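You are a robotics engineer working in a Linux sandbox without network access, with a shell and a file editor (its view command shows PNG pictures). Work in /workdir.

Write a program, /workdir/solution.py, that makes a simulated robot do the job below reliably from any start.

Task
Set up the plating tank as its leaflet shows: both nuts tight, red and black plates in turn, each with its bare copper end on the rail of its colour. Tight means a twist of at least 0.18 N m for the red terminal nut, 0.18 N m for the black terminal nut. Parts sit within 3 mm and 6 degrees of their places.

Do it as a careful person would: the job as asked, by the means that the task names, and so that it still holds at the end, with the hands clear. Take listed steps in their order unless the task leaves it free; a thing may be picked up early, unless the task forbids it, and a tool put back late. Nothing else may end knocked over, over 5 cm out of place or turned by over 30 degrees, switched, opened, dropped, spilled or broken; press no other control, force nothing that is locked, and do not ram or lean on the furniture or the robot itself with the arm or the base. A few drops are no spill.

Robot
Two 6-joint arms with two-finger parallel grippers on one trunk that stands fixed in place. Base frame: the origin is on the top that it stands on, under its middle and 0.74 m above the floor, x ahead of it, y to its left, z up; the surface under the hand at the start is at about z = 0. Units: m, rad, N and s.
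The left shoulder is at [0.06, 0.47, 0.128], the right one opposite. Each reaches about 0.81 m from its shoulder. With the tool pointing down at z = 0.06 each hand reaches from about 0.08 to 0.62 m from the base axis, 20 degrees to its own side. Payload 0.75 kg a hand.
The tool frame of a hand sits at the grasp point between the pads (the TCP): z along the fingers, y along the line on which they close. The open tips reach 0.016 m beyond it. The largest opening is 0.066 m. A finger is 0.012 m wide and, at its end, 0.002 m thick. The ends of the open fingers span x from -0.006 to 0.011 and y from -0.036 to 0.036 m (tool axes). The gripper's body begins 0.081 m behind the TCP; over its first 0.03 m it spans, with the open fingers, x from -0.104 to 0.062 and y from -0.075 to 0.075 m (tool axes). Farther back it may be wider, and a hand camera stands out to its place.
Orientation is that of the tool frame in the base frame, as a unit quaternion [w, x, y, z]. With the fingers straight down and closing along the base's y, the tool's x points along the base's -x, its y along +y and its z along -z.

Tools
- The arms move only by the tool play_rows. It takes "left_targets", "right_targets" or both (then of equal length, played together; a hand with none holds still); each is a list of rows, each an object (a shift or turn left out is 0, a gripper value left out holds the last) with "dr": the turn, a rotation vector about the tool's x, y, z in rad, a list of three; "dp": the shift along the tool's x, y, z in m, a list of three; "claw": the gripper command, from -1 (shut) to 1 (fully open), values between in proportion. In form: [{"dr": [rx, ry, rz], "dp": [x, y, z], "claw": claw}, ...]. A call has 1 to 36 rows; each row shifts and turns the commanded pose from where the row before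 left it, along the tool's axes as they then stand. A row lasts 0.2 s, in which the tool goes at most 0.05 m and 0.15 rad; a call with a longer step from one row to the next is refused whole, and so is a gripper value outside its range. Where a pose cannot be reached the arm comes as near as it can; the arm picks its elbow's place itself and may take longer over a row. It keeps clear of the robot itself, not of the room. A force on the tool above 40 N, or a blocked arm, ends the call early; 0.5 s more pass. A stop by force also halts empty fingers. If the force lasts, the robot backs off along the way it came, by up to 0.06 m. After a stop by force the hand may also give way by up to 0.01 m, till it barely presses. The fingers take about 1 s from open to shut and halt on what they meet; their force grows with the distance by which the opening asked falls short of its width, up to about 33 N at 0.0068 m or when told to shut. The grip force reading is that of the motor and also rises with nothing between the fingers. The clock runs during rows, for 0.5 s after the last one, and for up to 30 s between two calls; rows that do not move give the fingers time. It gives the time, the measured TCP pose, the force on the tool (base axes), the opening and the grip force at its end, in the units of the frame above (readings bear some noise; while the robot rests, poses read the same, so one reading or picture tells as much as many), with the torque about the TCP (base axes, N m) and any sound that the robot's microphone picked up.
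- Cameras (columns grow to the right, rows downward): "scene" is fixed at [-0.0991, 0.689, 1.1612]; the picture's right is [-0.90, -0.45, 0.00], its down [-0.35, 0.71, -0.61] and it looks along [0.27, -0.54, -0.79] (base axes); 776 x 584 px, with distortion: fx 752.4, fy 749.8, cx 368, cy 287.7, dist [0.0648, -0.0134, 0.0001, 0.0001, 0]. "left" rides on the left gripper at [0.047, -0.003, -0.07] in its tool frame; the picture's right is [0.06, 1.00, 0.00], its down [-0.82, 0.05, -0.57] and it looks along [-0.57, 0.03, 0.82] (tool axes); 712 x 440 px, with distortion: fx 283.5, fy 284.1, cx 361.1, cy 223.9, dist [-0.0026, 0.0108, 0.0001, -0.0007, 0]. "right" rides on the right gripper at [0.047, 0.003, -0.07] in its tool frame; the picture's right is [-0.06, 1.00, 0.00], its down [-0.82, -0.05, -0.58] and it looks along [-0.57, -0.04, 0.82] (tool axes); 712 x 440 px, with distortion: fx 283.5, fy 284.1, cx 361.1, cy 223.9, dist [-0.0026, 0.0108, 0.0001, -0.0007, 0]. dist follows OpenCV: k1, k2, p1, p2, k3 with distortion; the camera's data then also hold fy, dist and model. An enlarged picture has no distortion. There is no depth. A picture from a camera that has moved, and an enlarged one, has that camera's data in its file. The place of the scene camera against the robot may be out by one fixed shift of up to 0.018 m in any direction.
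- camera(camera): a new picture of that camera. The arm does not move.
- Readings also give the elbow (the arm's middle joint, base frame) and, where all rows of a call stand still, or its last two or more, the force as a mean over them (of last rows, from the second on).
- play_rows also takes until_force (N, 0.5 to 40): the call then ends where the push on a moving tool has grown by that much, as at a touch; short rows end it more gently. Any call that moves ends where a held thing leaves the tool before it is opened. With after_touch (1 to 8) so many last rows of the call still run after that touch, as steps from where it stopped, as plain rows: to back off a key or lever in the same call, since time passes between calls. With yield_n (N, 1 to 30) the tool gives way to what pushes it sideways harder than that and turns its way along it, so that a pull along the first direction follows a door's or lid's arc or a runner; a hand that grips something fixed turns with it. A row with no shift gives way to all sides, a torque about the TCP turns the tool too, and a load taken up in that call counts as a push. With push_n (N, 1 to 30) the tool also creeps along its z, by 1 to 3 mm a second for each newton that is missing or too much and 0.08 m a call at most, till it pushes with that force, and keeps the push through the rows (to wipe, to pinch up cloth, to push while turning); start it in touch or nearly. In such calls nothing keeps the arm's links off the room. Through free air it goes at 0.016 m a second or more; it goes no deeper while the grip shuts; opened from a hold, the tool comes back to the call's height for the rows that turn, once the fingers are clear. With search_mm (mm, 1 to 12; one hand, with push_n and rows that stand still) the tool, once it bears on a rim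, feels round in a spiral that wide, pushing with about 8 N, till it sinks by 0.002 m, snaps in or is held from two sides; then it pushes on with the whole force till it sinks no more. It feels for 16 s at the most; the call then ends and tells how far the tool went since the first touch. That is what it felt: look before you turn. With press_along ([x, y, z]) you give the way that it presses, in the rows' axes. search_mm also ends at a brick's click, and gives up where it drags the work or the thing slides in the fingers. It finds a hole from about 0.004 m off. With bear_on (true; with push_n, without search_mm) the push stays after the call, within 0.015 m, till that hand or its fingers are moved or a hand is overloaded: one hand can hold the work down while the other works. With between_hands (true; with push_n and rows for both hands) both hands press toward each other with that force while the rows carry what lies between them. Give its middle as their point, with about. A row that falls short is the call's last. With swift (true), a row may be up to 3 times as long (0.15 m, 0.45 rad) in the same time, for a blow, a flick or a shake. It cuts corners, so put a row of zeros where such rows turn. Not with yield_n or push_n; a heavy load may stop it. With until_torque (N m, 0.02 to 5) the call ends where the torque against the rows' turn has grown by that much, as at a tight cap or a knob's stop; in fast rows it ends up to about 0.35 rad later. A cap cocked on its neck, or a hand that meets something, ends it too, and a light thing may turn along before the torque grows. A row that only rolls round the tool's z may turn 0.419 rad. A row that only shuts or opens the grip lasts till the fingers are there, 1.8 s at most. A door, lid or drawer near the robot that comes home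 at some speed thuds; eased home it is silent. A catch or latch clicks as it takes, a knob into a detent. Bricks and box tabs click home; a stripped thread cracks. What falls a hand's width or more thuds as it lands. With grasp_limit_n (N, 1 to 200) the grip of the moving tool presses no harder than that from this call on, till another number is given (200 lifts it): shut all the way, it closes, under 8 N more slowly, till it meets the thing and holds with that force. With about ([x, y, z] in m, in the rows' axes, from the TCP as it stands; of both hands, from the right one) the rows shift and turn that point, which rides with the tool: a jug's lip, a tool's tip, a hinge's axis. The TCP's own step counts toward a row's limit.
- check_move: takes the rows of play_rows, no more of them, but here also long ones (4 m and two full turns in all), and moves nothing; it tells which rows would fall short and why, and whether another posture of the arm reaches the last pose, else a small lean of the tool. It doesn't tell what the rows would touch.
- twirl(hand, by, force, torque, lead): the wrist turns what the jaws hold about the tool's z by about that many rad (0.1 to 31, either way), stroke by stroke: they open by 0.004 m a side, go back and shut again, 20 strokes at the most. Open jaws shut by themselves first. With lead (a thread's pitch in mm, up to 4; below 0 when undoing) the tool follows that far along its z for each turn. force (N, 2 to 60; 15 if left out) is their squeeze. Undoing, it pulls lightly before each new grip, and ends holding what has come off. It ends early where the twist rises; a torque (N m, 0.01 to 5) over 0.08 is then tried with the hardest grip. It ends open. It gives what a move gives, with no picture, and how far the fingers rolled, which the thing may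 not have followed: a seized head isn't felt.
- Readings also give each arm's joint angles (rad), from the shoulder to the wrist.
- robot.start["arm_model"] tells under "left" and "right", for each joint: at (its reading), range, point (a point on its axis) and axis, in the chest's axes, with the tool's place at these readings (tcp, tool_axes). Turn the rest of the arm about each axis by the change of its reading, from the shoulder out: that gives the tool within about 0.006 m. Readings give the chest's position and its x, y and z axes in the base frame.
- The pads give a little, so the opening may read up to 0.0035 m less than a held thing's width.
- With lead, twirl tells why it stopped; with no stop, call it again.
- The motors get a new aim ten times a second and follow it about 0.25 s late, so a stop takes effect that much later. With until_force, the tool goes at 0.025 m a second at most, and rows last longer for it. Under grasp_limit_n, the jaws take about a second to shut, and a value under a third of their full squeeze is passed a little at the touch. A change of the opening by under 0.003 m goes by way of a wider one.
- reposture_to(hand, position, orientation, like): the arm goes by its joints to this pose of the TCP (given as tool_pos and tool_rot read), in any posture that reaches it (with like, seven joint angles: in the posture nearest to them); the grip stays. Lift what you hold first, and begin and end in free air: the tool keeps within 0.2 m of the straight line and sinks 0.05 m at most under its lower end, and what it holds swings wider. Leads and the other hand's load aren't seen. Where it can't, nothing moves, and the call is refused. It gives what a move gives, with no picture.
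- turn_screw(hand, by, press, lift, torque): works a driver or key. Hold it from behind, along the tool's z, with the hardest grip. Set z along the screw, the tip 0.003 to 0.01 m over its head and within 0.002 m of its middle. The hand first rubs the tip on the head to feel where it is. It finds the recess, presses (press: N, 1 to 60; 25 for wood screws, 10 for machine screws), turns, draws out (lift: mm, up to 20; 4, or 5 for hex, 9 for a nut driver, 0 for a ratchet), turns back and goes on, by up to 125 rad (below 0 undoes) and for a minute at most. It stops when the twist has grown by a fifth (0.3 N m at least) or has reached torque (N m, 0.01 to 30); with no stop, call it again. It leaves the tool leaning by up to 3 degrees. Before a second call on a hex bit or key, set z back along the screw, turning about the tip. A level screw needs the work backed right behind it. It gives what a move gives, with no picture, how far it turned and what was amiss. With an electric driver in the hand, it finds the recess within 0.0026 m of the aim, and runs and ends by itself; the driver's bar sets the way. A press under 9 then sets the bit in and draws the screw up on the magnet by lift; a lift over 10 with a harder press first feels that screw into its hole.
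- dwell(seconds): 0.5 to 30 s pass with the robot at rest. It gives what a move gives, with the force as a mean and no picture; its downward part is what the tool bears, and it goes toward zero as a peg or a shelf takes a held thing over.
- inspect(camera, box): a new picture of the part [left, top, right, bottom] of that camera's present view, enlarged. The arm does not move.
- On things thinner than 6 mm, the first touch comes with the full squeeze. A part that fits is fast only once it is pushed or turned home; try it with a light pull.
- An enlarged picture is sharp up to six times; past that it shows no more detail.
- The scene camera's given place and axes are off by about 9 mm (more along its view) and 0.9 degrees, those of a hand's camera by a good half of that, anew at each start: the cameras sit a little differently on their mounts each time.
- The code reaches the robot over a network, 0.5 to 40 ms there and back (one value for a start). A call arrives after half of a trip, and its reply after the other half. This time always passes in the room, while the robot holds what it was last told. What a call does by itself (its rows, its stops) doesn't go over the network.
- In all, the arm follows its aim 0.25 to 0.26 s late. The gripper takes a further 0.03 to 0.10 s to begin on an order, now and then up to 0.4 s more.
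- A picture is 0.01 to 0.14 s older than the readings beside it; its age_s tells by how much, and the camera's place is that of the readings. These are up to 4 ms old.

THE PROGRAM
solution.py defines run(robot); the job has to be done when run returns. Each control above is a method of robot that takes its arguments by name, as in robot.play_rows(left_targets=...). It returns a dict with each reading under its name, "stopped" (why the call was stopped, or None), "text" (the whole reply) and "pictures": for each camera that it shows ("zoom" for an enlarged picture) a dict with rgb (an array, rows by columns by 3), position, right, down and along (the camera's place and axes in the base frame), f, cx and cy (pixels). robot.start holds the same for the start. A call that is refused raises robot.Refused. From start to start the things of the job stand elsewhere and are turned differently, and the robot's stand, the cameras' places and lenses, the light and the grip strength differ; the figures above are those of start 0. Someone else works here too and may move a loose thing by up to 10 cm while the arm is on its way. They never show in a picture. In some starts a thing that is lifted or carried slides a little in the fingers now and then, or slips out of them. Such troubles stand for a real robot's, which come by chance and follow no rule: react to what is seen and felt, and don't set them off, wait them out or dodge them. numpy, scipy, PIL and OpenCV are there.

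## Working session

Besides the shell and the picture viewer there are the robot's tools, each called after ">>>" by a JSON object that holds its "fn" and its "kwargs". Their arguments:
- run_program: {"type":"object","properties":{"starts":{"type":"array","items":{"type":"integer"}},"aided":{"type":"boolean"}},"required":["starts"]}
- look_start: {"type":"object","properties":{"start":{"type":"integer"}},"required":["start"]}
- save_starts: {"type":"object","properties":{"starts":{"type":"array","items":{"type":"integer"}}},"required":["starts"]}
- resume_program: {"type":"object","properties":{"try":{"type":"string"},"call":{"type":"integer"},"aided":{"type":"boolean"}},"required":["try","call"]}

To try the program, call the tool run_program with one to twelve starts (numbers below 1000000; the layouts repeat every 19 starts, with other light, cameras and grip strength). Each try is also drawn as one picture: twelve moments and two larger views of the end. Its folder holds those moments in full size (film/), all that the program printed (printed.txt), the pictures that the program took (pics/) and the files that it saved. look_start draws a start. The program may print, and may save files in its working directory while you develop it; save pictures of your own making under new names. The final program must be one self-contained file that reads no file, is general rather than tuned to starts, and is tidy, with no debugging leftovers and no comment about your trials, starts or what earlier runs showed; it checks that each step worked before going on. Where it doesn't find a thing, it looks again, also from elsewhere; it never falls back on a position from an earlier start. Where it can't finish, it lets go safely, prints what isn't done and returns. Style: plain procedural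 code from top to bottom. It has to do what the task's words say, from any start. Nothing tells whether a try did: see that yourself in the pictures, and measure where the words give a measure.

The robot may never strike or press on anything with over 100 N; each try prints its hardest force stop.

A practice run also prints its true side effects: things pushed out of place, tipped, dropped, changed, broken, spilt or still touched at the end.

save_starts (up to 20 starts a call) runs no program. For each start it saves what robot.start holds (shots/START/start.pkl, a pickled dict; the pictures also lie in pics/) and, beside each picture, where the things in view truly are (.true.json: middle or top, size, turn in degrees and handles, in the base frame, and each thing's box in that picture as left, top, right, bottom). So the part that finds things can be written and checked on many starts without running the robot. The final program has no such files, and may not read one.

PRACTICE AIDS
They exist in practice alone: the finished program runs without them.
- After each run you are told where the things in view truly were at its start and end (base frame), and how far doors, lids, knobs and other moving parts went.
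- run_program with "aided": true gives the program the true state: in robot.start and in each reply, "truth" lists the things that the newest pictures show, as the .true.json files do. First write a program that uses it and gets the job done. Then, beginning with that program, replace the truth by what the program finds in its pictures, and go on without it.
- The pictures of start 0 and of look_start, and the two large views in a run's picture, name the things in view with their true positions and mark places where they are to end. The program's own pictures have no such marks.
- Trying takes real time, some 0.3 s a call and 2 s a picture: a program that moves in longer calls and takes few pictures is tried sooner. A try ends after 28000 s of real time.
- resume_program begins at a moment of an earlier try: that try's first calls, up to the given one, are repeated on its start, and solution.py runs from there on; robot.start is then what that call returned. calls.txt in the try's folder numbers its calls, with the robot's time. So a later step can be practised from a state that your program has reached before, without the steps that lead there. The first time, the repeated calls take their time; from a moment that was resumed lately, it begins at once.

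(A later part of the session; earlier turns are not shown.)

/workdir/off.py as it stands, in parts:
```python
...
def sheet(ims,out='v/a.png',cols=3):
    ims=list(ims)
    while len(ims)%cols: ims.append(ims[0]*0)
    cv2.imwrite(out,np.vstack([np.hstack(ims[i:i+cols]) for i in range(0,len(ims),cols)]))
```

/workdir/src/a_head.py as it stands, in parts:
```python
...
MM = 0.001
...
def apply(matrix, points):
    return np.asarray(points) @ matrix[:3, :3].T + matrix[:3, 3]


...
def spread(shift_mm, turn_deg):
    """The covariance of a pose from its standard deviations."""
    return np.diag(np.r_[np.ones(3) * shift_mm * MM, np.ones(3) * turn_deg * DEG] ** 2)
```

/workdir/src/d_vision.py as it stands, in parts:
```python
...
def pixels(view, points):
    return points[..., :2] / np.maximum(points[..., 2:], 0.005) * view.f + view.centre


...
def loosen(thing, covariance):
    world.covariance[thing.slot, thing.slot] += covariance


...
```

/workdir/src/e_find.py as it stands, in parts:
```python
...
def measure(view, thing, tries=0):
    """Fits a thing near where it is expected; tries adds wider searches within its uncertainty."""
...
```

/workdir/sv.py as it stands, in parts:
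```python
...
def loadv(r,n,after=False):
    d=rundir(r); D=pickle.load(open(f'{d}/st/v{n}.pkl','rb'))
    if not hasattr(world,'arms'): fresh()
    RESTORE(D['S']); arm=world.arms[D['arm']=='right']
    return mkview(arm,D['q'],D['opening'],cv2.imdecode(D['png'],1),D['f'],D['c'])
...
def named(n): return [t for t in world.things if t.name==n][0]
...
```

```bash
cd /workdir && python - <<'E'
import json,glob
f=glob.glob('shots/0/pics/*scene*.true.json')[0]
d=json.load(open(f)); 
for x in (d if isinstance(d,list) else d.get('things',d)):
    if 'spar' in str(x) or 'tank' in str(x): print(x)
E
grep -E '^(placed|left|TROUBLE|slid|gripped|plan|=====)' runs/013_start0/debug.txt | head -12; echo; grep -E '^(placed|left|TROUBLE|slid|gripped|plan|=====|view|sight sparger|sight red nut)' runs/017_start0/debug.txt | cut -c1-150 | awk '/red rail call/{s=1} /red nut call/{s=0} !s'
```

```text
{'name': 'plating tank', 'centre': [0.268, -0.053, 0.054], 'size': [0.26, 0.124, 0.108], 'yaw': -153.0, 'tilt': 0, 'foot_top_z': [0.0, 0.108], 'box': [310, 244, 442, 329]}
{'name': 'air sparger', 'centre': [0.319, 0.217, 0.069], 'size': [0.188, 0.074, 0.122], 'yaw': 0.0, 'tilt': 0, 'foot_top_z': [0.008, 0.13], 'box': [212, 366, 296, 440]}
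===== sparger call 35 t 103.5 cpu 20.35
plan sparger left -16 270 0.71 direct
TROUBLE sparger the fingers were held up over the sparger
===== red rail call 55 t 140.5 cpu 21.48
plan red rail left -16 270 5.88 direct
gripped red rail 38.2 38.8 [-1.5 -1.1 -0.3  0.3  0.8 -2.2]
left red rail 1.22 [ 0.2  0.6  1.2 17.3 -0.4 -2.5]
placed red rail 1.01 1.18 [-0.1  0.5  0.9 20.4  1.1 -1.6]
===== black rail call 104 t 192.3 cpu 23.12
plan black rail left 0 0 2.46 direct
gripped black rail 13.6 13.6 [-0.  -0.3  0.3 -2.7  4.4  4.1]
left black rail 6.51 [ 0.4  0.7  6.4 -4.3  0.8 -0.6]

view 1 left call 8 [277.9  47.1 335.6]
view 2 left call 10 [289.5 222.9 350.6]
view 3 left call 12 [305.9 395.  359.3]
view 4 left call 15 [332.7 505.3 358.6]
view 5 left call 17 [222.9 189.6 332.1]
view 6 right call 22 [274.6 -47.3 338.5]
view 7 right call 24 [ 287.6 -224.7  349.2]
view 8 right call 26 [ 306.3 -392.2  359.1]
view 9 right call 29 [ 334.6 -506.4  360.7]
view 10 right call 31 [216.  -51.1 355.1]
view 11 left call 35 [197.6   3.1 324.8]
===== sparger call 35 t 104.3 cpu 18.49
plan sparger left -16 270 0.69 direct
view 12 left call 40 [235.7 218.  212.8]
sight sparger 0 0.7 0.44 2.28 [ 0.8  0.1 -1.5  2.1 -4.7 -1.7] [2. 2. 2. 7. 7. 6.]
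sight sparger 1 0.69 0.43 0.88 [ 0.9  0.2 -1.9  2.3 -6.  -2.7] [ 3.  3.  3. 19. 19. 18.]
sight sparger 2 0.7 0.43 0.21 [ 1.   0.3 -2.   2.1 -6.5 -2.9] [ 5.  5.  5. 53. 53. 53.]
view 13 left call 42 [236.  218.1 181.9]
sight sparger 0 0.69 0.45 1.74 [-0.2 -0.6 -0.9 -1.1 -1.6 -0.2] [1. 1. 1. 5. 5. 5.]
sight sparger 1 0.78 0.5 2.5 [  0.1  -1.2  -1.  -21.2  -4.6  13.2] [ 2.  2.  2. 18. 18. 18.]
sight sparger 2 0.78 0.5 0.35 [  0.1  -1.3  -1.  -22.3  -4.7  13.6] [ 5.  5.  5. 53. 53. 53.]
view 14 left call 44 [235.8 218.2 152.1]
sight sparger 0 0.65 0.45 0.41 [-0.1 -0.3 -0.2 -0.4 -0.5  0.7] [1. 1. 1. 5. 5. 5.]
sight sparger 1 0.69 0.48 5.32 [  0.3  -1.1   2.1 -23.3  -4.5  27.5] [ 2.  2.  2. 18. 18. 18.]
sight sparger 2 0.76 0.54 8.55 [  0.6   2.   11.9  89.  -11.3  -6. ] [ 5.  5.  5. 53. 53. 53.]
gripped sparger 12.4 14.0 [-1.  -0.1  0.1  1.6 -1.4  0.8]
view 15 left call 60 [235.  210.5 269.4]
sight sparger 0 0.47 0.33 1.64 [-0.8 -0.1 -2.1  5.8  9.4  2.1] [ 2.  5.  2. 37. 15. 36.]
sight sparger 1 0.92 0.61 18.77 [  -1.1   -5.2  -10.7 -104.2   12.4    5.9] [ 4. 11.  4. 79. 36. 76.]
slid [ -0.2  -0.2   9.8 -15.7 100.1  -5.5]
TROUBLE the sparger has slid in the fingers
===== sparger call 60 t 160.8 cpu 20.31
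plan sparger left -16 270 0.0 direct
view 16 left call 63 [346.7 -11.9 273. ]
sight sparger 0 0.92 0.53 1.18 [ 0.3  0.8 -0.1 -6.6 -2.3 -1.1] [ 1.  2.  1. 14.  7. 13.]
slid [-1.2  0.   0.7  2.1  5.9 -0.3]
view 17 left call 72 [346.1 -10.  225.1]
sight sparger 0 0.85 0.3 0.68 [ 0.3  0.1  0.1  0.6 -2.1 -3.3] [ 1.  2.  1. 11.  6. 11.]
slid [-1.4  0.   0.9  3.7  4.9  1.3]
view 18 left call 80 [346.2 -10.7 227. ]
sight sparger 0 0.93 0.48 0.16 [ 0.1  0.   0.3  0.6 -1.1 -0.1] [ 1.  2.  1. 11.  6. 11.]
slid [-1.4 -0.   0.8  4.2  4.6  0.7]
left sparger -3.1 [-0.   1.  -3.2  3.1  0.7  0.9]
view 19 left call 106 [345.9 -10.3 191.2]
sight sparger 0 0.71 0.43 0.49 [-0.4 -0.6 -0.3 -7.6  0.9  2.5] [ 1.  1.  1. 27. 27. 27.]
sight sparger 1 0.73 0.43 2.84 [ -0.5  -2.6  -1.5 -33.7   1.6   2.1] [ 2.  2.  2. 32. 32. 32.]
sight sparger 2 0.69 0.42 1.48 [-0.4 -3.3  5.3 -1.6 -2.2  1. ] [ 5.  5.  5. 59. 59. 59.]
placed sparger 3.46 0.32 [-0.3  0.5 -3.5 -4.2  1.6  3.4]
TROUBLE the sparger is 3 mm and 0 degrees off its place
===== sparger call 107 t 204.6 cpu 21.28
plan sparger left -16 255 1.05 direct
view 20 left call 110 [349.2 -16.9 222.3]
sight sparger 0 0.75 0.52 13.77 [  1.6  -1.4   2.5   1.7 -15.1  -2.2] [1. 1. 1. 7. 7. 7.]
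sight sparger 1 0.77 0.51 7.02 [-0.  -2.5  5.5  4.  -7.4 -0.3] [ 2.  2.  2. 19. 19. 19.]
sight sparger 2 0.76 0.49 1.78 [-0.4 -2.8  6.2  4.6 -5.   0.7] [ 5.  5.  5. 53. 53. 53.]
view 21 left call 114 [349.5 -15.9 191.4]
sight sparger 0 0.67 0.47 1.5 [-0.2  0.3  0.2 -0.5 -5.9 -0.8] [1. 1. 1. 5. 5. 5.]
sight sparger 1 0.7 0.49 2.65 [-1.9 -0.8  2.9  2.8  2.2  1.2] [ 2.  2.  2. 18. 18. 18.]
sight sparger 2 0.67 0.48 1.92 [-1.8  3.2  3.7 48.6  7.3 -0.4] [ 5.  5.  5. 53. 53. 53.]
view 22 left call 116 [350.6 -15.7 163.9]
sight sparger 0 0.79 0.5 2.62 [-0.3 -0.3  0.9  1.3  4.3 -2.3] [1. 1. 1. 5. 5. 5.]
sight sparger 1 0.79 0.49 1.88 [-1.2 -1.   2.2  4.8  9.  -0.7] [ 2.  2.  2. 18. 18. 18.]
sight sparger 2 0.79 0.49 0.37 [-1.2 -1.1  2.4  4.4  9.9 -0.3] [ 5.  5.  5. 53. 53. 53.]
gripped sparger 12.3 14.0 [ 0.1  0.2  0.3  0.8 -1.1 -2.8]
view 23 left call 133 [349.9 -16.3 244.3]
sight sparger 0 0.84 0.69 1.6 [-1.2  0.4 -1.5  0.9 13.9  2.5] [ 2.  5.  2. 36. 17. 36.]
slid [ -0.2  -0.1   0.  -12.2   3.9   4.5]
view 24 left call 135 [348.4 -16.7 250. ]
sight sparger 0 0.91 0.79 1.48 [-0.3  0.1 -0.5  0.7  5.1  1.8] [ 1.  2.  1. 12.  6. 11.]
slid [ -0.1  -0.1   0.1 -15.8   4.6   4.3]
view 25 left call 140 [348.5 -16.3 217.3]
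sight sparger 0 0.8 0.61 2.03 [ 0.5 -0.2  0.8  3.  -3.4 -1.3] [ 1.  2.  1. 11.  6. 11.]
sight sparger 1 0.76 0.58 1.34 [ 0.4 -0.4  2.5 12.2 -5.3 -1.5] [ 4. 10.  4. 68. 37. 68.]
sight sparger 2 0.75 0.58 0.24 [ 0.4 -0.4  2.6 12.5 -5.  -1.4] [ 11.  28.  10. 205.  98. 203.]
slid [ -0.1  -0.2  -0.3 -13.7   1.3   4.9]
left sparger -2.41 [ 0.   1.  -2.4  7.2  0.5 -1.8]
view 26 left call 168 [346.4 -16.  194.2]
sight sparger 0 0.5 0.36 5.83 [ 0.3  1.4  2.4  3.2 -5.5 19.2] [ 1.  1.  1. 27. 27. 27.]
sight sparger 1 0.67 0.48 3.76 [ 0.2  2.   3.3 31.4  0.4  1.1] [ 2.  2.  2. 32. 32. 32.]
sight sparger 2 0.67 0.48 0.91 [ 0.   2.   3.6 31.8  1.5  1.8] [ 5.  5.  5. 59. 59. 59.]
placed sparger 1.47 2.17 [ 0.2  2.8  0.6 37.9  0.8 -0.8]
===== red nut call 252 t 364.4 cpu 30.18
plan red nut left 0 285 0.7 [150.  75.   0.]
view 41 left call 256 [472.7 108.5 149.5]
sight red nut 0 0.79 0.08 0.71 [-1.3 -0.1  0.  12.5  1.9  2.5] [ 2.  2.  3. 42. 38. 80.]
sight red nut 1 1.0 0.1 1.29 [-1.4  1.  -1.  68.7  2.2 -3.7] [  3.   3.   3.  81.  79. 106.]
view 42 left call 260 [470.3 107.3  65.8]
sight red nut 0 0.7 0.07 0.34 [ 0.   0.4  0.4 20.1 11.5 -2.5] [ 1.  1.  2. 50. 51. 97.]
sight red nut 1 0.8 0.08 0.28 [-0.2  0.7  0.  30.7 24.1  7.6] [  2.   2.   3.  86.  86. 119.]
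view 43 left call 262 [471.  107.9  34.4]
sight red nut 0 0.57 0.06 3.06 [ -0.3   0.5   0.8   0.8 -13.9  20.4] [  1.   1.   1.  42.  41. 104.]
sight red nut 1 0.74 0.07 1.01 [-0.7  1.6 -1.  11.6 -5.6 43.1] [  2.   2.   2.  81.  80. 125.]
sight red nut 2 0.87 0.08 0.22 [-0.9  1.7 -1.2 10.6  0.1 26. ] [  5.   5.   5. 214. 214. 235.]
gripped red nut 24.3 25.6 [ 0.4 -0.  -2.   3.1  5.8  2.9]
view 44 left call 275 [472.5 105.3 112. ]
sight red nut 0 0.39 0.04 0.67 [-0.1 -0.1  1.1 12.3  3.2 -0. ] [ 1.  2.  2. 36. 14. 11.]
sight red nut 1 0.44 0.04 0.63 [ 0.1 -0.5  1.9 10.5  2.1 -0.2] [ 1.  3.  3. 76. 35. 30.]
sight red nut 2 0.51 0.05 0.35 [ 0.2 -1.3  2.8 -2.4  1.1 -0.2] [  2.   6.   5. 207.  83.  64.]
slid [ 0.8  0.1 -0.8 -1.7 -3.5  0.2]
view 45 left call 279 [149.5  73.6 172.8]
sight red nut 0 0.44 0.04 0.01 [ 0.   0.   0.1  2.6  0.5 -0.6] [ 1.  1.  1. 39. 31. 64.]
sight red nut 1 0.44 0.04 0.01 [ 0.   0.   0.1  4.5  0.9 -0.7] [ 1.  2.  2. 78. 45. 70.]
sight red nut 2 0.44 0.04 0.0 [ 0.   0.   0.1  5.7  0.9 -1.2] [  2.   6.   5. 207.  88.  90.]
slid [ 0.8  0.1 -0.9 -1.5 -6.2  0.8]
view 46 left call 281 [150.8  76.7  53.6]
sight red nut 0 0.34 0.03 0.0 [-0.  -0.   0.   0.4  0.1 -0.6] [ 0.  1.  1. 28. 23. 64.]
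sight red nut 1 0.34 0.03 0.0 [-0.  -0.   0.   1.2  0.4 -0.7] [ 1.  2.  2. 73. 40. 70.]
sight red nut 2 0.36 0.03 1.03 [-1.3  3.5 -3.8 97.6 28.5  3.2] [  2.   6.   5. 206.  85.  90.]
TROUBLE the red nut does not show in the fingers as it should
===== red nut call 282 t 432.4 cpu 42.69
plan red nut left 0 285 0.25 [165.  60.   0.]
view 47 left call 284 [163.7  59.2 172.1]
sight red nut 0 0.44 0.04 0.0 [ 0.  -0.   0.   0.6  0.2 -0.6] [ 0.  1.  1. 28. 23. 64.]
sight red nut 1 0.44 0.04 0.0 [ 0.  -0.   0.1  1.5  0.6 -0.8] [ 1.  2.  2. 73. 40. 70.]
sight red nut 2 0.44 0.04 0.0 [ 0.  -0.   0.1  2.   0.4 -1.3] [  2.   6.   5. 206.  85.  90.]
slid [ 0.8  0.1 -0.9 -1.5 -6.8  1.4]
view 48 left call 286 [165.3  60.7  53.7]
sight red nut 0 0.34 0.03 0.0 [-0.  -0.  -0.   0.3  0.  -0.7] [ 0.  1.  1. 24. 20. 64.]
sight red nut 1 0.34 0.03 0.0 [-0.   0.  -0.   0.9  0.2 -0.9] [ 1.  2.  2. 71. 38. 70.]
sight red nut 2 0.34 0.03 0.0 [-0.   0.  -0.   1.7  0.  -1.5] [  2.   6.   5. 205.  84.  90.]
TROUBLE the red nut does not show in the fingers as it should
===== red nut call 287 t 445.6 cpu 47.7
plan red nut left 0 285 0.49 [165.  60.   0.]
view 49 left call 289 [165.1  62.3 173. ]
sight red nut 0 0.41 0.04 0.0 [ 0.  -0.   0.   0.5  0.1 -0.6] [ 0.  1.  1. 24. 20. 64.]
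sight red nut 1 0.41 0.04 0.0 [ 0.  -0.   0.   1.2  0.3 -0.7] [ 1.  2.  2. 71. 38. 70.]
sight red nut 2 0.41 0.04 0.0 [ 0.  -0.   0.   1.7  0.2 -1.2] [  2.   6.   5. 205.  84.  90.]
slid [ 0.9  0.1 -0.9 -1.5 -7.2  2. ]
view 50 left call 291 [163.4  61.9  53.4]
sight red nut 0 0.34 0.03 0.0 [-0.   0.  -0.   0.4 -0.1 -0.8] [ 0.  1.  1. 22. 17. 64.]
sight red nut 1 0.34 0.03 0.0 [-0.   0.  -0.1  1.6 -0.3 -1. ] [ 1.  2.  2. 71. 37. 70.]
sight red nut 2 0.37 0.04 0.0 [-0.   0.1 -0.1  2.1 -0.2 -1.4] [  2.   6.   5. 205.  84.  90.]
TROUBLE the red nut does not show in the fingers as it should
```

```bash
cd /workdir && export OMP_NUM_THREADS=1 OPENBLAS_NUM_THREADS=1; python sv.py runs/017_start0 14 15 16 20 43 45 c2
```

```text
(no output)
```

View /workdir/v/a.png

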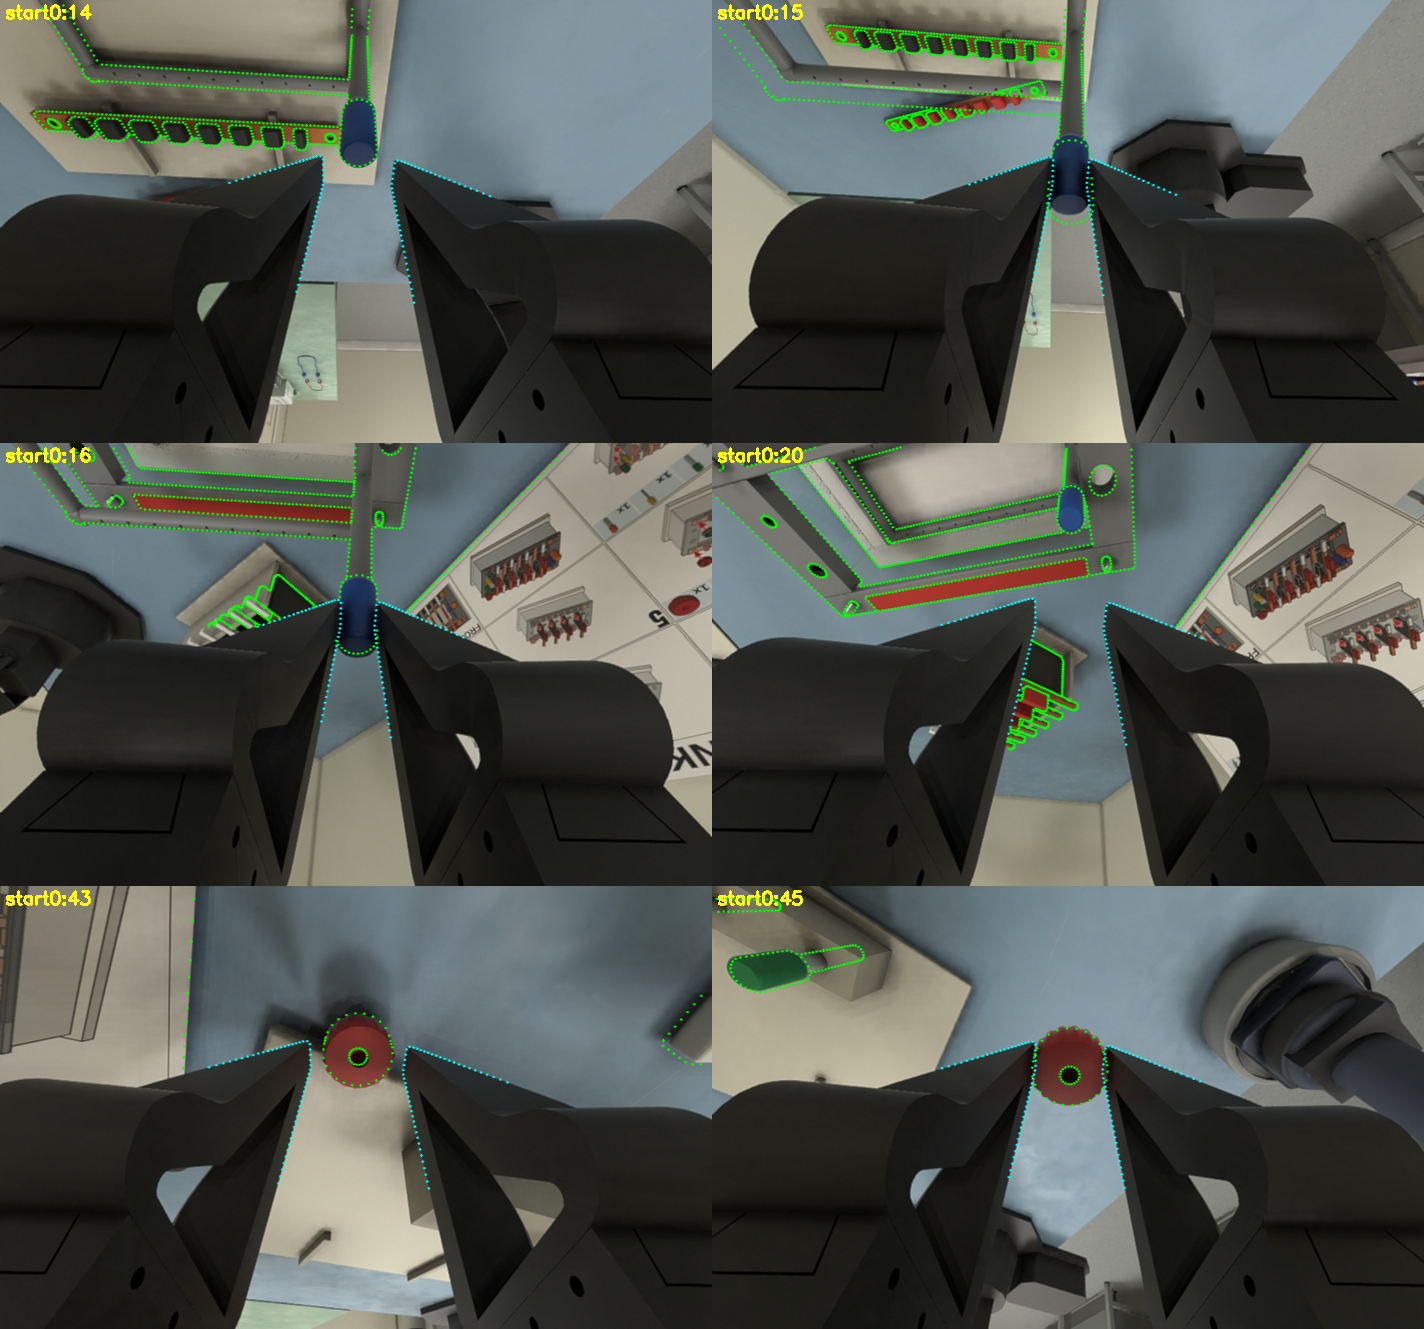

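```bash
cd /workdir && export OMP_NUM_THREADS=1 OPENBLAS_NUM_THREADS=1; cat > t23.py <<'E'
# python t23.py run:n:name ... : fit at tight prior, show agreeing (green) and failing (red) points, zoomed on the thing
from sv import *
ims=[]
for a in sys.argv[1:]:
    r,n,name=a.split(':'); v=loadv('runs/'+r,int(n)); t=named(name)
    loosen(t,spread(0.5,0.4)); f=measure(v,t,tries=2)
    lo=np.maximum(f.uv.min(0)-15,0).astype(int); hi=np.minimum(f.uv.max(0)+15,v.size).astype(int)
    z=min(700/(hi-lo)[0],460/(hi-lo)[1],5)
    im=cv2.resize(np.ascontiguousarray(v.image[lo[1]:hi[1],lo[0]:hi[0],::-1].astype('u1')),None,fx=z,fy=z,interpolation=cv2.INTER_CUBIC)
    for u,ok in zip((f.uv-lo+.5)*z,f.ok): cv2.circle(im,(int(u[0]*16-8),int(u[1]*16-8)),16,(0,255,0) if ok else (255,0,255),-1,cv2.LINE_AA,4)
    cv2.putText(im,f'{r[-6:]}:{n} q{f.quality:.2f}',(5,18),0,.6,(0,255,255),2); ims.append(cv2.copyMakeBorder(im,0,max(0,461-im.shape[0]),0,max(0,701-im.shape[1]),0)[:461,:701])
sheet(ims,cols=2)
E
python t23.py 017_start0:14:sparger 017_start0:21:sparger 017_start0:26:sparger 017_start5:20:sparger "017_start0:45:red nut" "017_start5:34:black rail"
```

```text
(no output)
```

View /workdir/v/a.png

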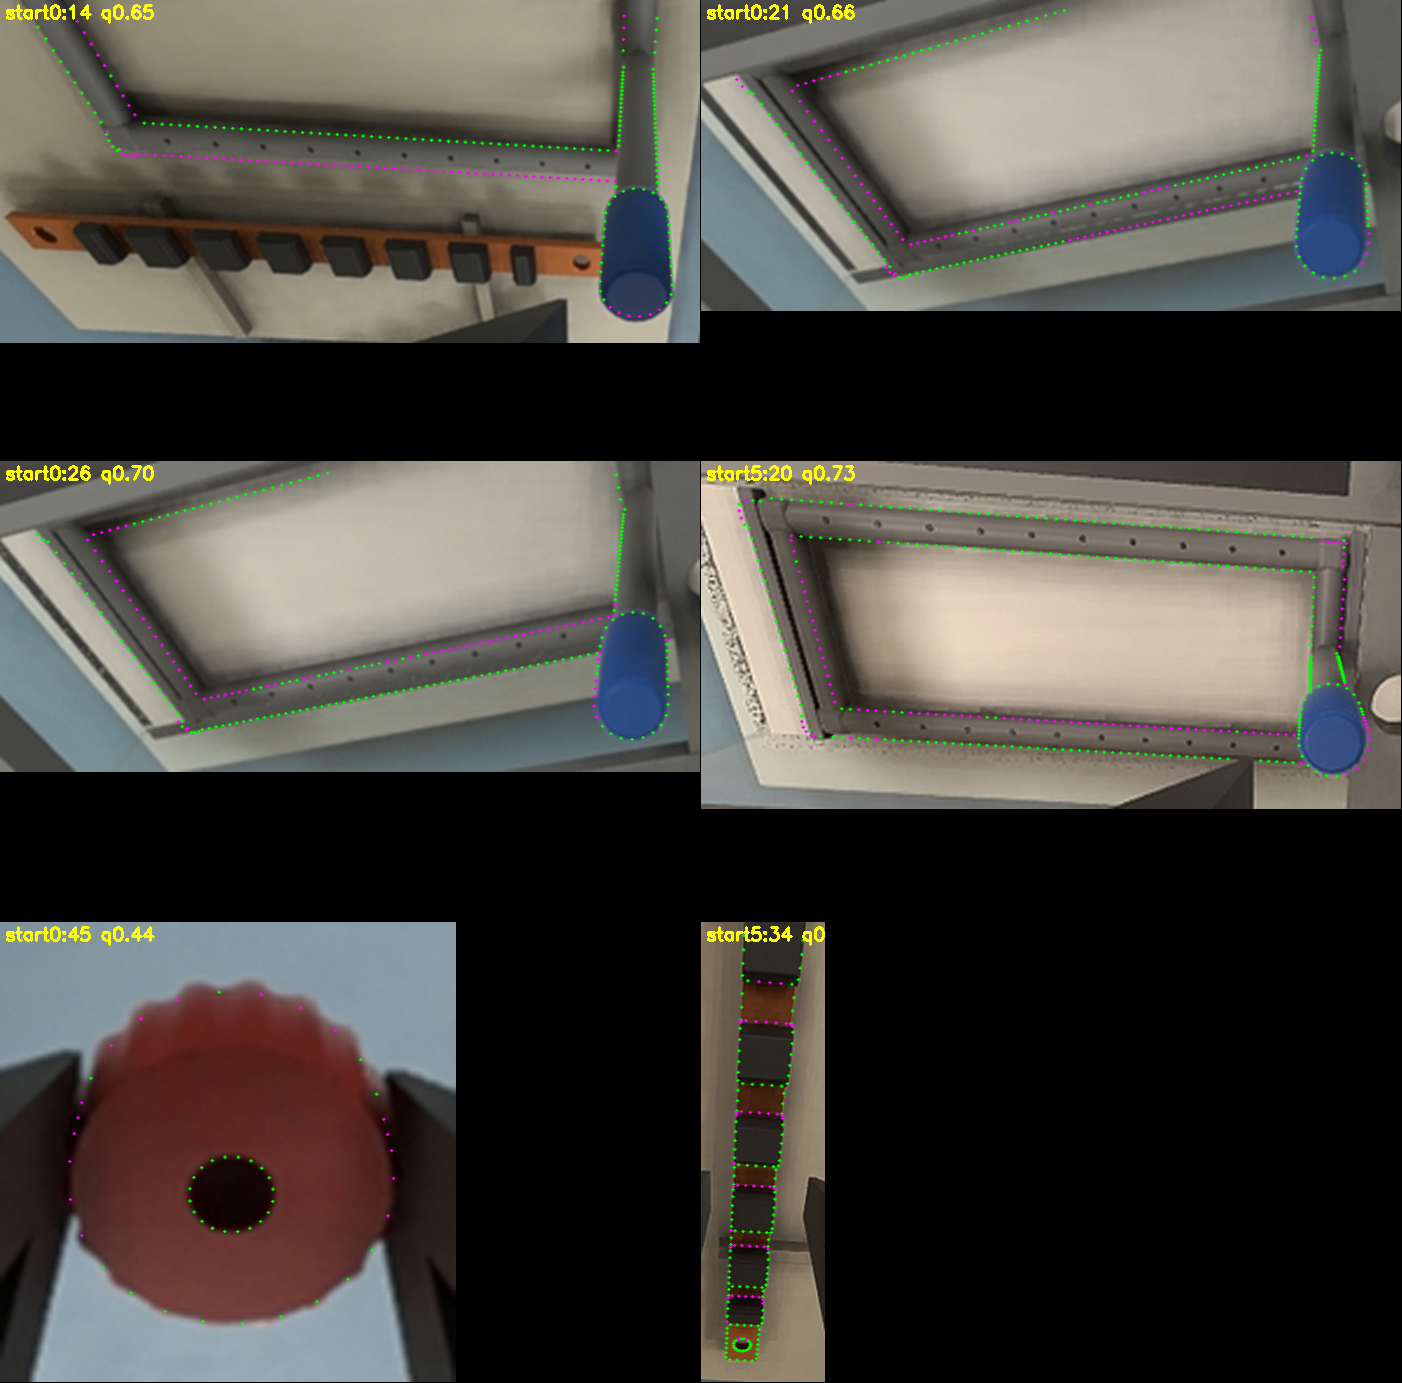

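```bash
cd /workdir && export OMP_NUM_THREADS=1 OPENBLAS_NUM_THREADS=1; cat > t24.py <<'E'
# rectify views onto a plane z=h of a thing's frame: run:n:name:h:x0:x1:y0:y1
from sv import *
ims=[]
for a in sys.argv[1:]:
    r,n,name,*b=a.split(':'); h,x0,x1,y0,y1=map(float,b); v=loadv('runs/'+r,int(n)); t=named(name)
    M=measure(v,t,tries=2).placed; k=1300/(x1-x0)
    X,Y=np.meshgrid(np.arange(x0,x1,1/k),np.arange(y1,y0,-1/k)); P=np.stack([X,Y,X*0+h],-1)*MM
    im=cv2.remap(v.image[:,:,::-1].astype('u1'),pixels(v,apply(M,P)).astype('f4'),None,cv2.INTER_CUBIC)
    for x in range(int(x0//10+1)*10,int(x1),10):
        cv2.line(im,(int((x-x0)*k),0),(int((x-x0)*k),8),(0,255,255),1); cv2.putText(im,str(x),(int((x-x0)*k)-10,20),0,.35,(0,255,255),1)
    for y in range(int(y0//10+1)*10,int(y1),10):
        cv2.line(im,(0,int((y1-y)*k)),(8,int((y1-y)*k)),(0,255,255),1); cv2.putText(im,str(y),(10,int((y1-y)*k)+4),0,.35,(0,255,255),1)
    ims.append(im)
cv2.imwrite('v/a.png',np.vstack(ims))
E
grep -E '^view' runs/017_start5/debug.txt | sed -n 10,24p; python t24.py 017_start5:11:tank:-79.5:-125:125:-55:55 017_start5:20:tank:-69.5:-125:125:-55:55
```

```text
view 10 right call 34 [194.7  37.3 336.1]
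view 11 left call 38 [192.7 144.  345.3]
view 12 left call 42 [227.2 408.4 211.8]
view 13 left call 44 [226.6 406.6 182.2]
view 14 left call 46 [226.8 407.8 151.9]
view 15 left call 60 [227.2 406.8 263.9]
view 16 left call 63 [274.9 118.5 262.9]
view 17 left call 66 [274.5 118.9 215.4]
view 18 left call 94 [274.3 118.7 191.2]
view 19 left call 99 [273.7 112.5 219.2]
view 20 left call 102 [273.1 112.4 191. ]
view 21 left call 104 [274.9 113.2 161.6]
view 22 left call 118 [273.  111.7 263.9]
view 23 left call 120 [272.7 110.3 266.4]
view 24 left call 128 [273.9 111.4 218.7]
```

View /workdir/v/a.png

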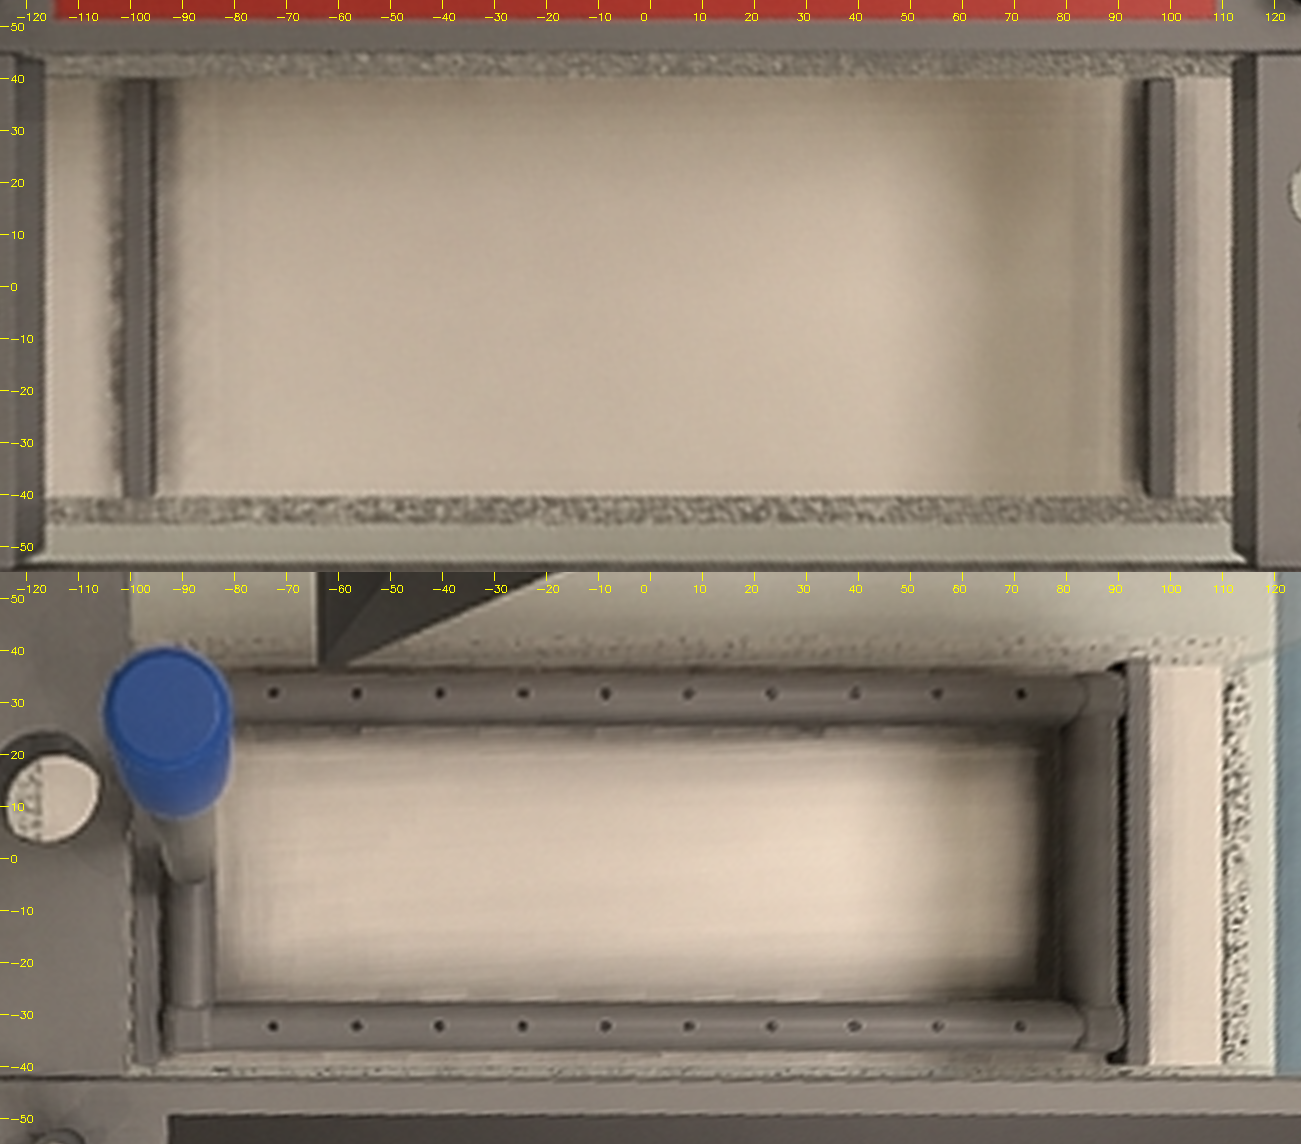

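```bash
cd /workdir && grep -E '^(placed|left|TROUBLE|slid|gripped|plan|=====|view|sight sparger)' runs/017_start1/debug.txt | cut -c1-130 | sed -n '12,$p'
```

```text
===== sparger call 36 t 108.2 cpu 16.06
plan sparger left -8 270 0.56 [135. -90.   0.]
view 12 left call 39 [176.3 269.4 216.3]
sight sparger 0 0.9 0.77 5.28 [ 0.1 -0.5 -2.4  0.6  3.2 -0.9] [1. 1. 1. 6. 6. 6.]
view 13 left call 41 [177.8 269.5 184.4]
sight sparger 0 0.89 0.79 1.61 [ 0.1 -0.3 -0.9 -0.4  1.6 -1. ] [1. 1. 1. 5. 5. 5.]
view 14 left call 43 [176.8 269.3 153.9]
sight sparger 0 0.77 0.74 2.94 [ 0.2 -0.5  0.8 -0.5 -4.3 -1.4] [1. 1. 1. 5. 5. 5.]
sight sparger 1 0.77 0.74 0.32 [ 0.2 -0.6  0.9 -0.4 -4.5 -1.5] [ 2.  2.  2. 18. 18. 18.]
sight sparger 2 0.77 0.74 0.05 [ 0.2 -0.6  0.9 -0.4 -4.5 -1.5] [ 5.  5.  5. 53. 53. 53.]
gripped sparger 12.6 14.0 [ 0.6 -0.  -0.5 -0.6  1.3 -7.2]
view 15 left call 56 [176.5 270.7 265.9]
sight sparger 0 0.89 0.88 2.11 [ 0.4 -0.3 -0.7 15.8  3.1 -2.1] [ 1.  5.  2. 37. 12. 36.]
slid [  0.7  -0.2   0.8  -1.2 -15.5  10.7]
view 16 left call 58 [158.   -4.3 264. ]
sight sparger 0 0.9 0.89 1.02 [ 0.2 -0.3 -0.2  3.6  2.1  1.4] [ 1.  2.  1. 12.  5. 12.]
slid [  1.2  -0.3   0.8  -2.2 -18.4  10.1]
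view 17 left call 60 [161.5  -5.1 143.5]
sight sparger 0 0.84 0.82 0.43 [ 0.  -0.2 -0.1 -1.8  2.4  0.6] [ 1.  2.  1. 12.  4. 11.]
slid [  1.2  -0.4   0.7  -3.4 -16.7   9.9]
view 18 left call 63 [160.7  -4.2 125.5]
sight sparger 0 0.75 0.74 2.12 [ 0.1 -0.1 -0.3 -9.5 -1.4 -0.5] [ 1.  2.  1. 12.  4. 11.]
sight sparger 1 0.77 0.76 0.75 [  0.1  -0.1  -0.3 -18.6  -2.1  -1. ] [ 3. 10.  3. 70. 30. 70.]
sight sparger 2 0.82 0.8 0.21 [  0.   -0.2  -0.1 -27.3  -1.2  -1.3] [  8.  30.   8. 211.  69. 209.]
slid [ 0.7 -0.4  1.1 -2.9 -8.7  9.5]
left sparger -0.44 [  2.8   1.8   0.9  10.9 -14.1  -0.4]
view 19 left call 72 [161.2  -5.7 174.5]
sight sparger 0 0.69 0.58 0.39 [  1.    1.3  -1.2 -13.    1.7   0.7] [ 4.  4.  3. 70. 70. 70.]
sight sparger 1 0.76 0.64 0.49 [  0.6   1.5  -2.1 -13.3   6.4   3.1] [ 4.  4.  4. 72. 73. 73.]
sight sparger 2 0.76 0.64 0.23 [  0.6   1.5  -2.1 -14.    6.2   3.5] [ 6.  6.  6. 88. 88. 88.]
===== sparger call 73 t 166.7 cpu 19.62
plan sparger right 0 270 0.0 direct
view 20 right call 77 [161.3  -3.1 202.6]
sight sparger 0 0.57 0.64 6.7 [ 0.7  1.  -4.1  4.3 -9.9 -0.4] [ 2.  2.  2. 10. 10. 10.]
sight sparger 1 0.59 0.66 4.94 [  1.2   1.3  -5.3   5.3 -15.   -3.4] [ 3.  3.  3. 20. 20. 20.]
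sight sparger 2 0.59 0.66 1.58 [  1.6   1.5  -6.    4.7 -18.6  -4.6] [ 5.  5.  5. 54. 54. 53.]
view 21 right call 80 [163.7  -5.5 169.9]
sight sparger 0 0.64 0.72 0.92 [ 0.3 -0.3 -0.1 -1.  -4.5 -1.2] [1. 1. 1. 6. 6. 6.]
sight sparger 1 0.64 0.72 0.16 [ 0.4 -0.3 -0.2 -1.7 -5.4 -1.4] [ 2.  2.  2. 18. 18. 18.]
sight sparger 2 0.64 0.72 0.02 [ 0.4 -0.3 -0.2 -1.8 -5.6 -1.4] [ 5.  5.  5. 53. 53. 53.]
view 22 right call 83 [162.4  -5.1 138.7]
sight sparger 0 0.61 0.69 4.34 [ 0.3  0.3  0.5  0.7 -7.9 -4.4] [1. 1. 1. 5. 5. 5.]
sight sparger 1 0.6 0.67 0.52 [ 0.4  0.3  0.5  2.2 -9.2 -6.4] [ 2.  2.  2. 18. 18. 18.]
sight sparger 2 0.59 0.67 0.07 [ 0.4  0.3  0.5  2.4 -9.2 -6.2] [ 5.  5.  5. 53. 53. 53.]
gripped sparger 12.6 14.0 [ 0.4 -0.1  1.1 -1.3  1.6  0.4]
view 23 right call 96 [162.7  -5.5 263.4]
sight sparger 0 0.89 0.98 14.55 [-1.2 -0.7  3.8 30.3 10.5  3.3] [ 1.  5.  2. 37. 11. 37.]
slid [  2.6   0.1  -5.   -9.  -28.5  -1.3]
TROUBLE the sparger has slid in the fingers
===== sparger call 96 t 200.8 cpu 22.1
plan sparger right 0 270 0.0 direct
view 24 right call 100 [366.2 -82.6 260.3]
sight sparger 0 0.7 0.44 4.27 [  0.   -0.7   0.1 -22.9   1.6   2. ] [ 1.  2.  1. 13.  5. 12.]
sight sparger 1 0.71 0.46 0.63 [  0.   -0.8   0.1 -25.8   1.3   2.2] [ 3. 10.  3. 70. 28. 70.]
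sight sparger 2 0.69 0.47 0.21 [ -0.2  -0.7   0.8 -21.4   6.6   2.9] [  7.  30.   8. 211.  64. 210.]
slid [-1.1 -0.  -0.2 -1.  20.9 -2.6]
view 25 right call 106 [365.3 -82.4 213.1]
sight sparger 0 0.83 0.59 15.02 [  0.1   0.2  -2.4 -13.9  -0.5   0. ] [ 1.  2.  1. 12.  4. 11.]
slid [-2.2  0.   1.4 -1.1 33.2 -4. ]
view 26 right call 108 [365.9 -82.1 213. ]
sight sparger 0 0.88 0.62 9.23 [-0.1  0.3  2.  10.1  0.9 -1.1] [ 1.  2.  1. 11.  4. 11.]
slid [-1.8 -0.   0.  -1.1 24.4 -2.4]
left sparger -3.68 [ 0.7 -0.7 -2.9 -1.5 -2.1 -1.6]
view 27 right call 134 [365.7 -81.  190.5]
sight sparger 0 0.57 0.53 2.99 [  1.5  -0.9   0.7  -3.3 -17.8   0.3] [ 1.  1.  1. 27. 27. 27.]
sight sparger 1 0.57 0.53 1.02 [  1.5  -1.    0.7  -3.3 -17.9   0.3] [ 2.  2.  2. 32. 32. 32.]
sight sparger 2 0.57 0.53 0.24 [  1.5  -1.    0.7  -3.3 -17.9   0.3] [ 5.  5.  5. 59. 59. 59.]
placed sparger 3.46 1.14 [  1.7  -1.4  -2.4  -4.6 -19.2  -1.2]
TROUBLE the sparger is 3 mm and 1 degrees off its place
===== sparger call 135 t 245.9 cpu 24.0
plan sparger right 0 75 0.42 direct
view 28 right call 139 [372.1 -81.9 218.7]
sight sparger 0 0.63 0.54 2.26 [ 0.6  0.7  0.7  7.8 -1.   5.7] [2. 2. 2. 8. 7. 7.]
sight sparger 1 0.67 0.58 8.54 [-3.9 -0.2 -3.8 12.5 39.1 -7.2] [ 3.  3.  3. 19. 19. 19.]
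sight sparger 2 0.73 0.57 2.41 [-2.   2.6  6.9 14.4 21.3 -1. ] [ 5.  5.  5. 53. 53. 53.]
view 29 right call 142 [371.5 -79.8 187.9]
sight sparger 0 0.6 0.51 1.5 [ 0.   0.2 -0.6  5.1  0.   2.4] [1. 1. 1. 6. 5. 5.]
sight sparger 1 0.6 0.51 0.35 [ 0.1  0.2 -0.8  7.5 -1.6  2.4] [ 2.  2.  2. 18. 18. 18.]
sight sparger 2 0.68 0.47 15.95 [ -6.6   5.4  16.5  30.8  78.8 -20.4] [ 5.  5.  5. 53. 53. 53.]
view 30 right call 145 [372.8 -80.3 154.6]
sight sparger 0 0.64 0.53 1.38 [ 0.1  0.2 -0.5  2.7  2.1  2.9] [1. 1. 1. 5. 5. 5.]
sight sparger 1 0.63 0.52 0.16 [ 0.1  0.2 -0.6  3.7  1.4  3.1] [ 2.  2.  2. 18. 18. 18.]
sight sparger 2 0.63 0.52 0.03 [ 0.2  0.1 -0.6  3.8  1.2  3.2] [ 5.  5.  5. 53. 53. 53.]
gripped sparger 12.3 14.0 [-0.9  0.8 -1.5 -3.8 -6.1  0.2]
view 31 right call 159 [374.6 -78.7 265.5]
sight sparger 0 0.89 0.56 2.19 [-1.5 -0.1  0.3 -1.4 14.3 -0. ] [ 2.  5.  2. 36. 14. 37.]
slid [ 1.  -0.   0.3 12.   1.1 -0.4]
view 32 right call 161 [371.2 -80.2 264.2]
sight sparger 0 0.89 0.57 0.72 [-0.  -0.1  0.3 -1.7  3.3 -1.7] [ 1.  2.  1. 12.  5. 12.]
slid [ 1.2  0.1 -0.1 13.6 -1.1  1.1]
view 33 right call 170 [373.  -78.9 217.3]
sight sparger 0 0.58 0.28 3.18 [-0.   1.1 -0.8 -0.1  1.8 15.3] [ 1.  2.  1. 11.  5. 11.]
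sight sparger 1 0.79 0.39 6.76 [-0.3 -0.2 -5.2 23.6  9.  -1.4] [ 4. 10.  4. 68. 33. 70.]
sight sparger 2 0.79 0.39 1.42 [-0.3 -0.3 -5.5 24.8 11.3 -2.6] [  9.  29.   9. 204.  82. 211.]
slid [-0.   0.7  4.1 26.9 15.9  5.2]
view 34 right call 173 [371.3 -81.1 221.4]
sight sparger 0 0.54 0.27 4.29 [ 0.4  0.7 -0.6 -0.6  1.4 22. ] [ 1.  2.  1. 13.  6. 13.]
sight sparger 1 0.79 0.39 14.28 [ 0.1 -1.  -6.6 42.7 11.  -2.4] [ 4. 10.  4. 69. 33. 71.]
sight sparger 2 0.79 0.4 3.22 [ 0.  -1.2 -7.2 40.9 13.1 -3.9] [  9.  29.   9. 204.  82. 211.]
slid [-3.1  2.1  9.6 45.9 48.8 12.4]
TROUBLE the sparger has slid in the fingers
```

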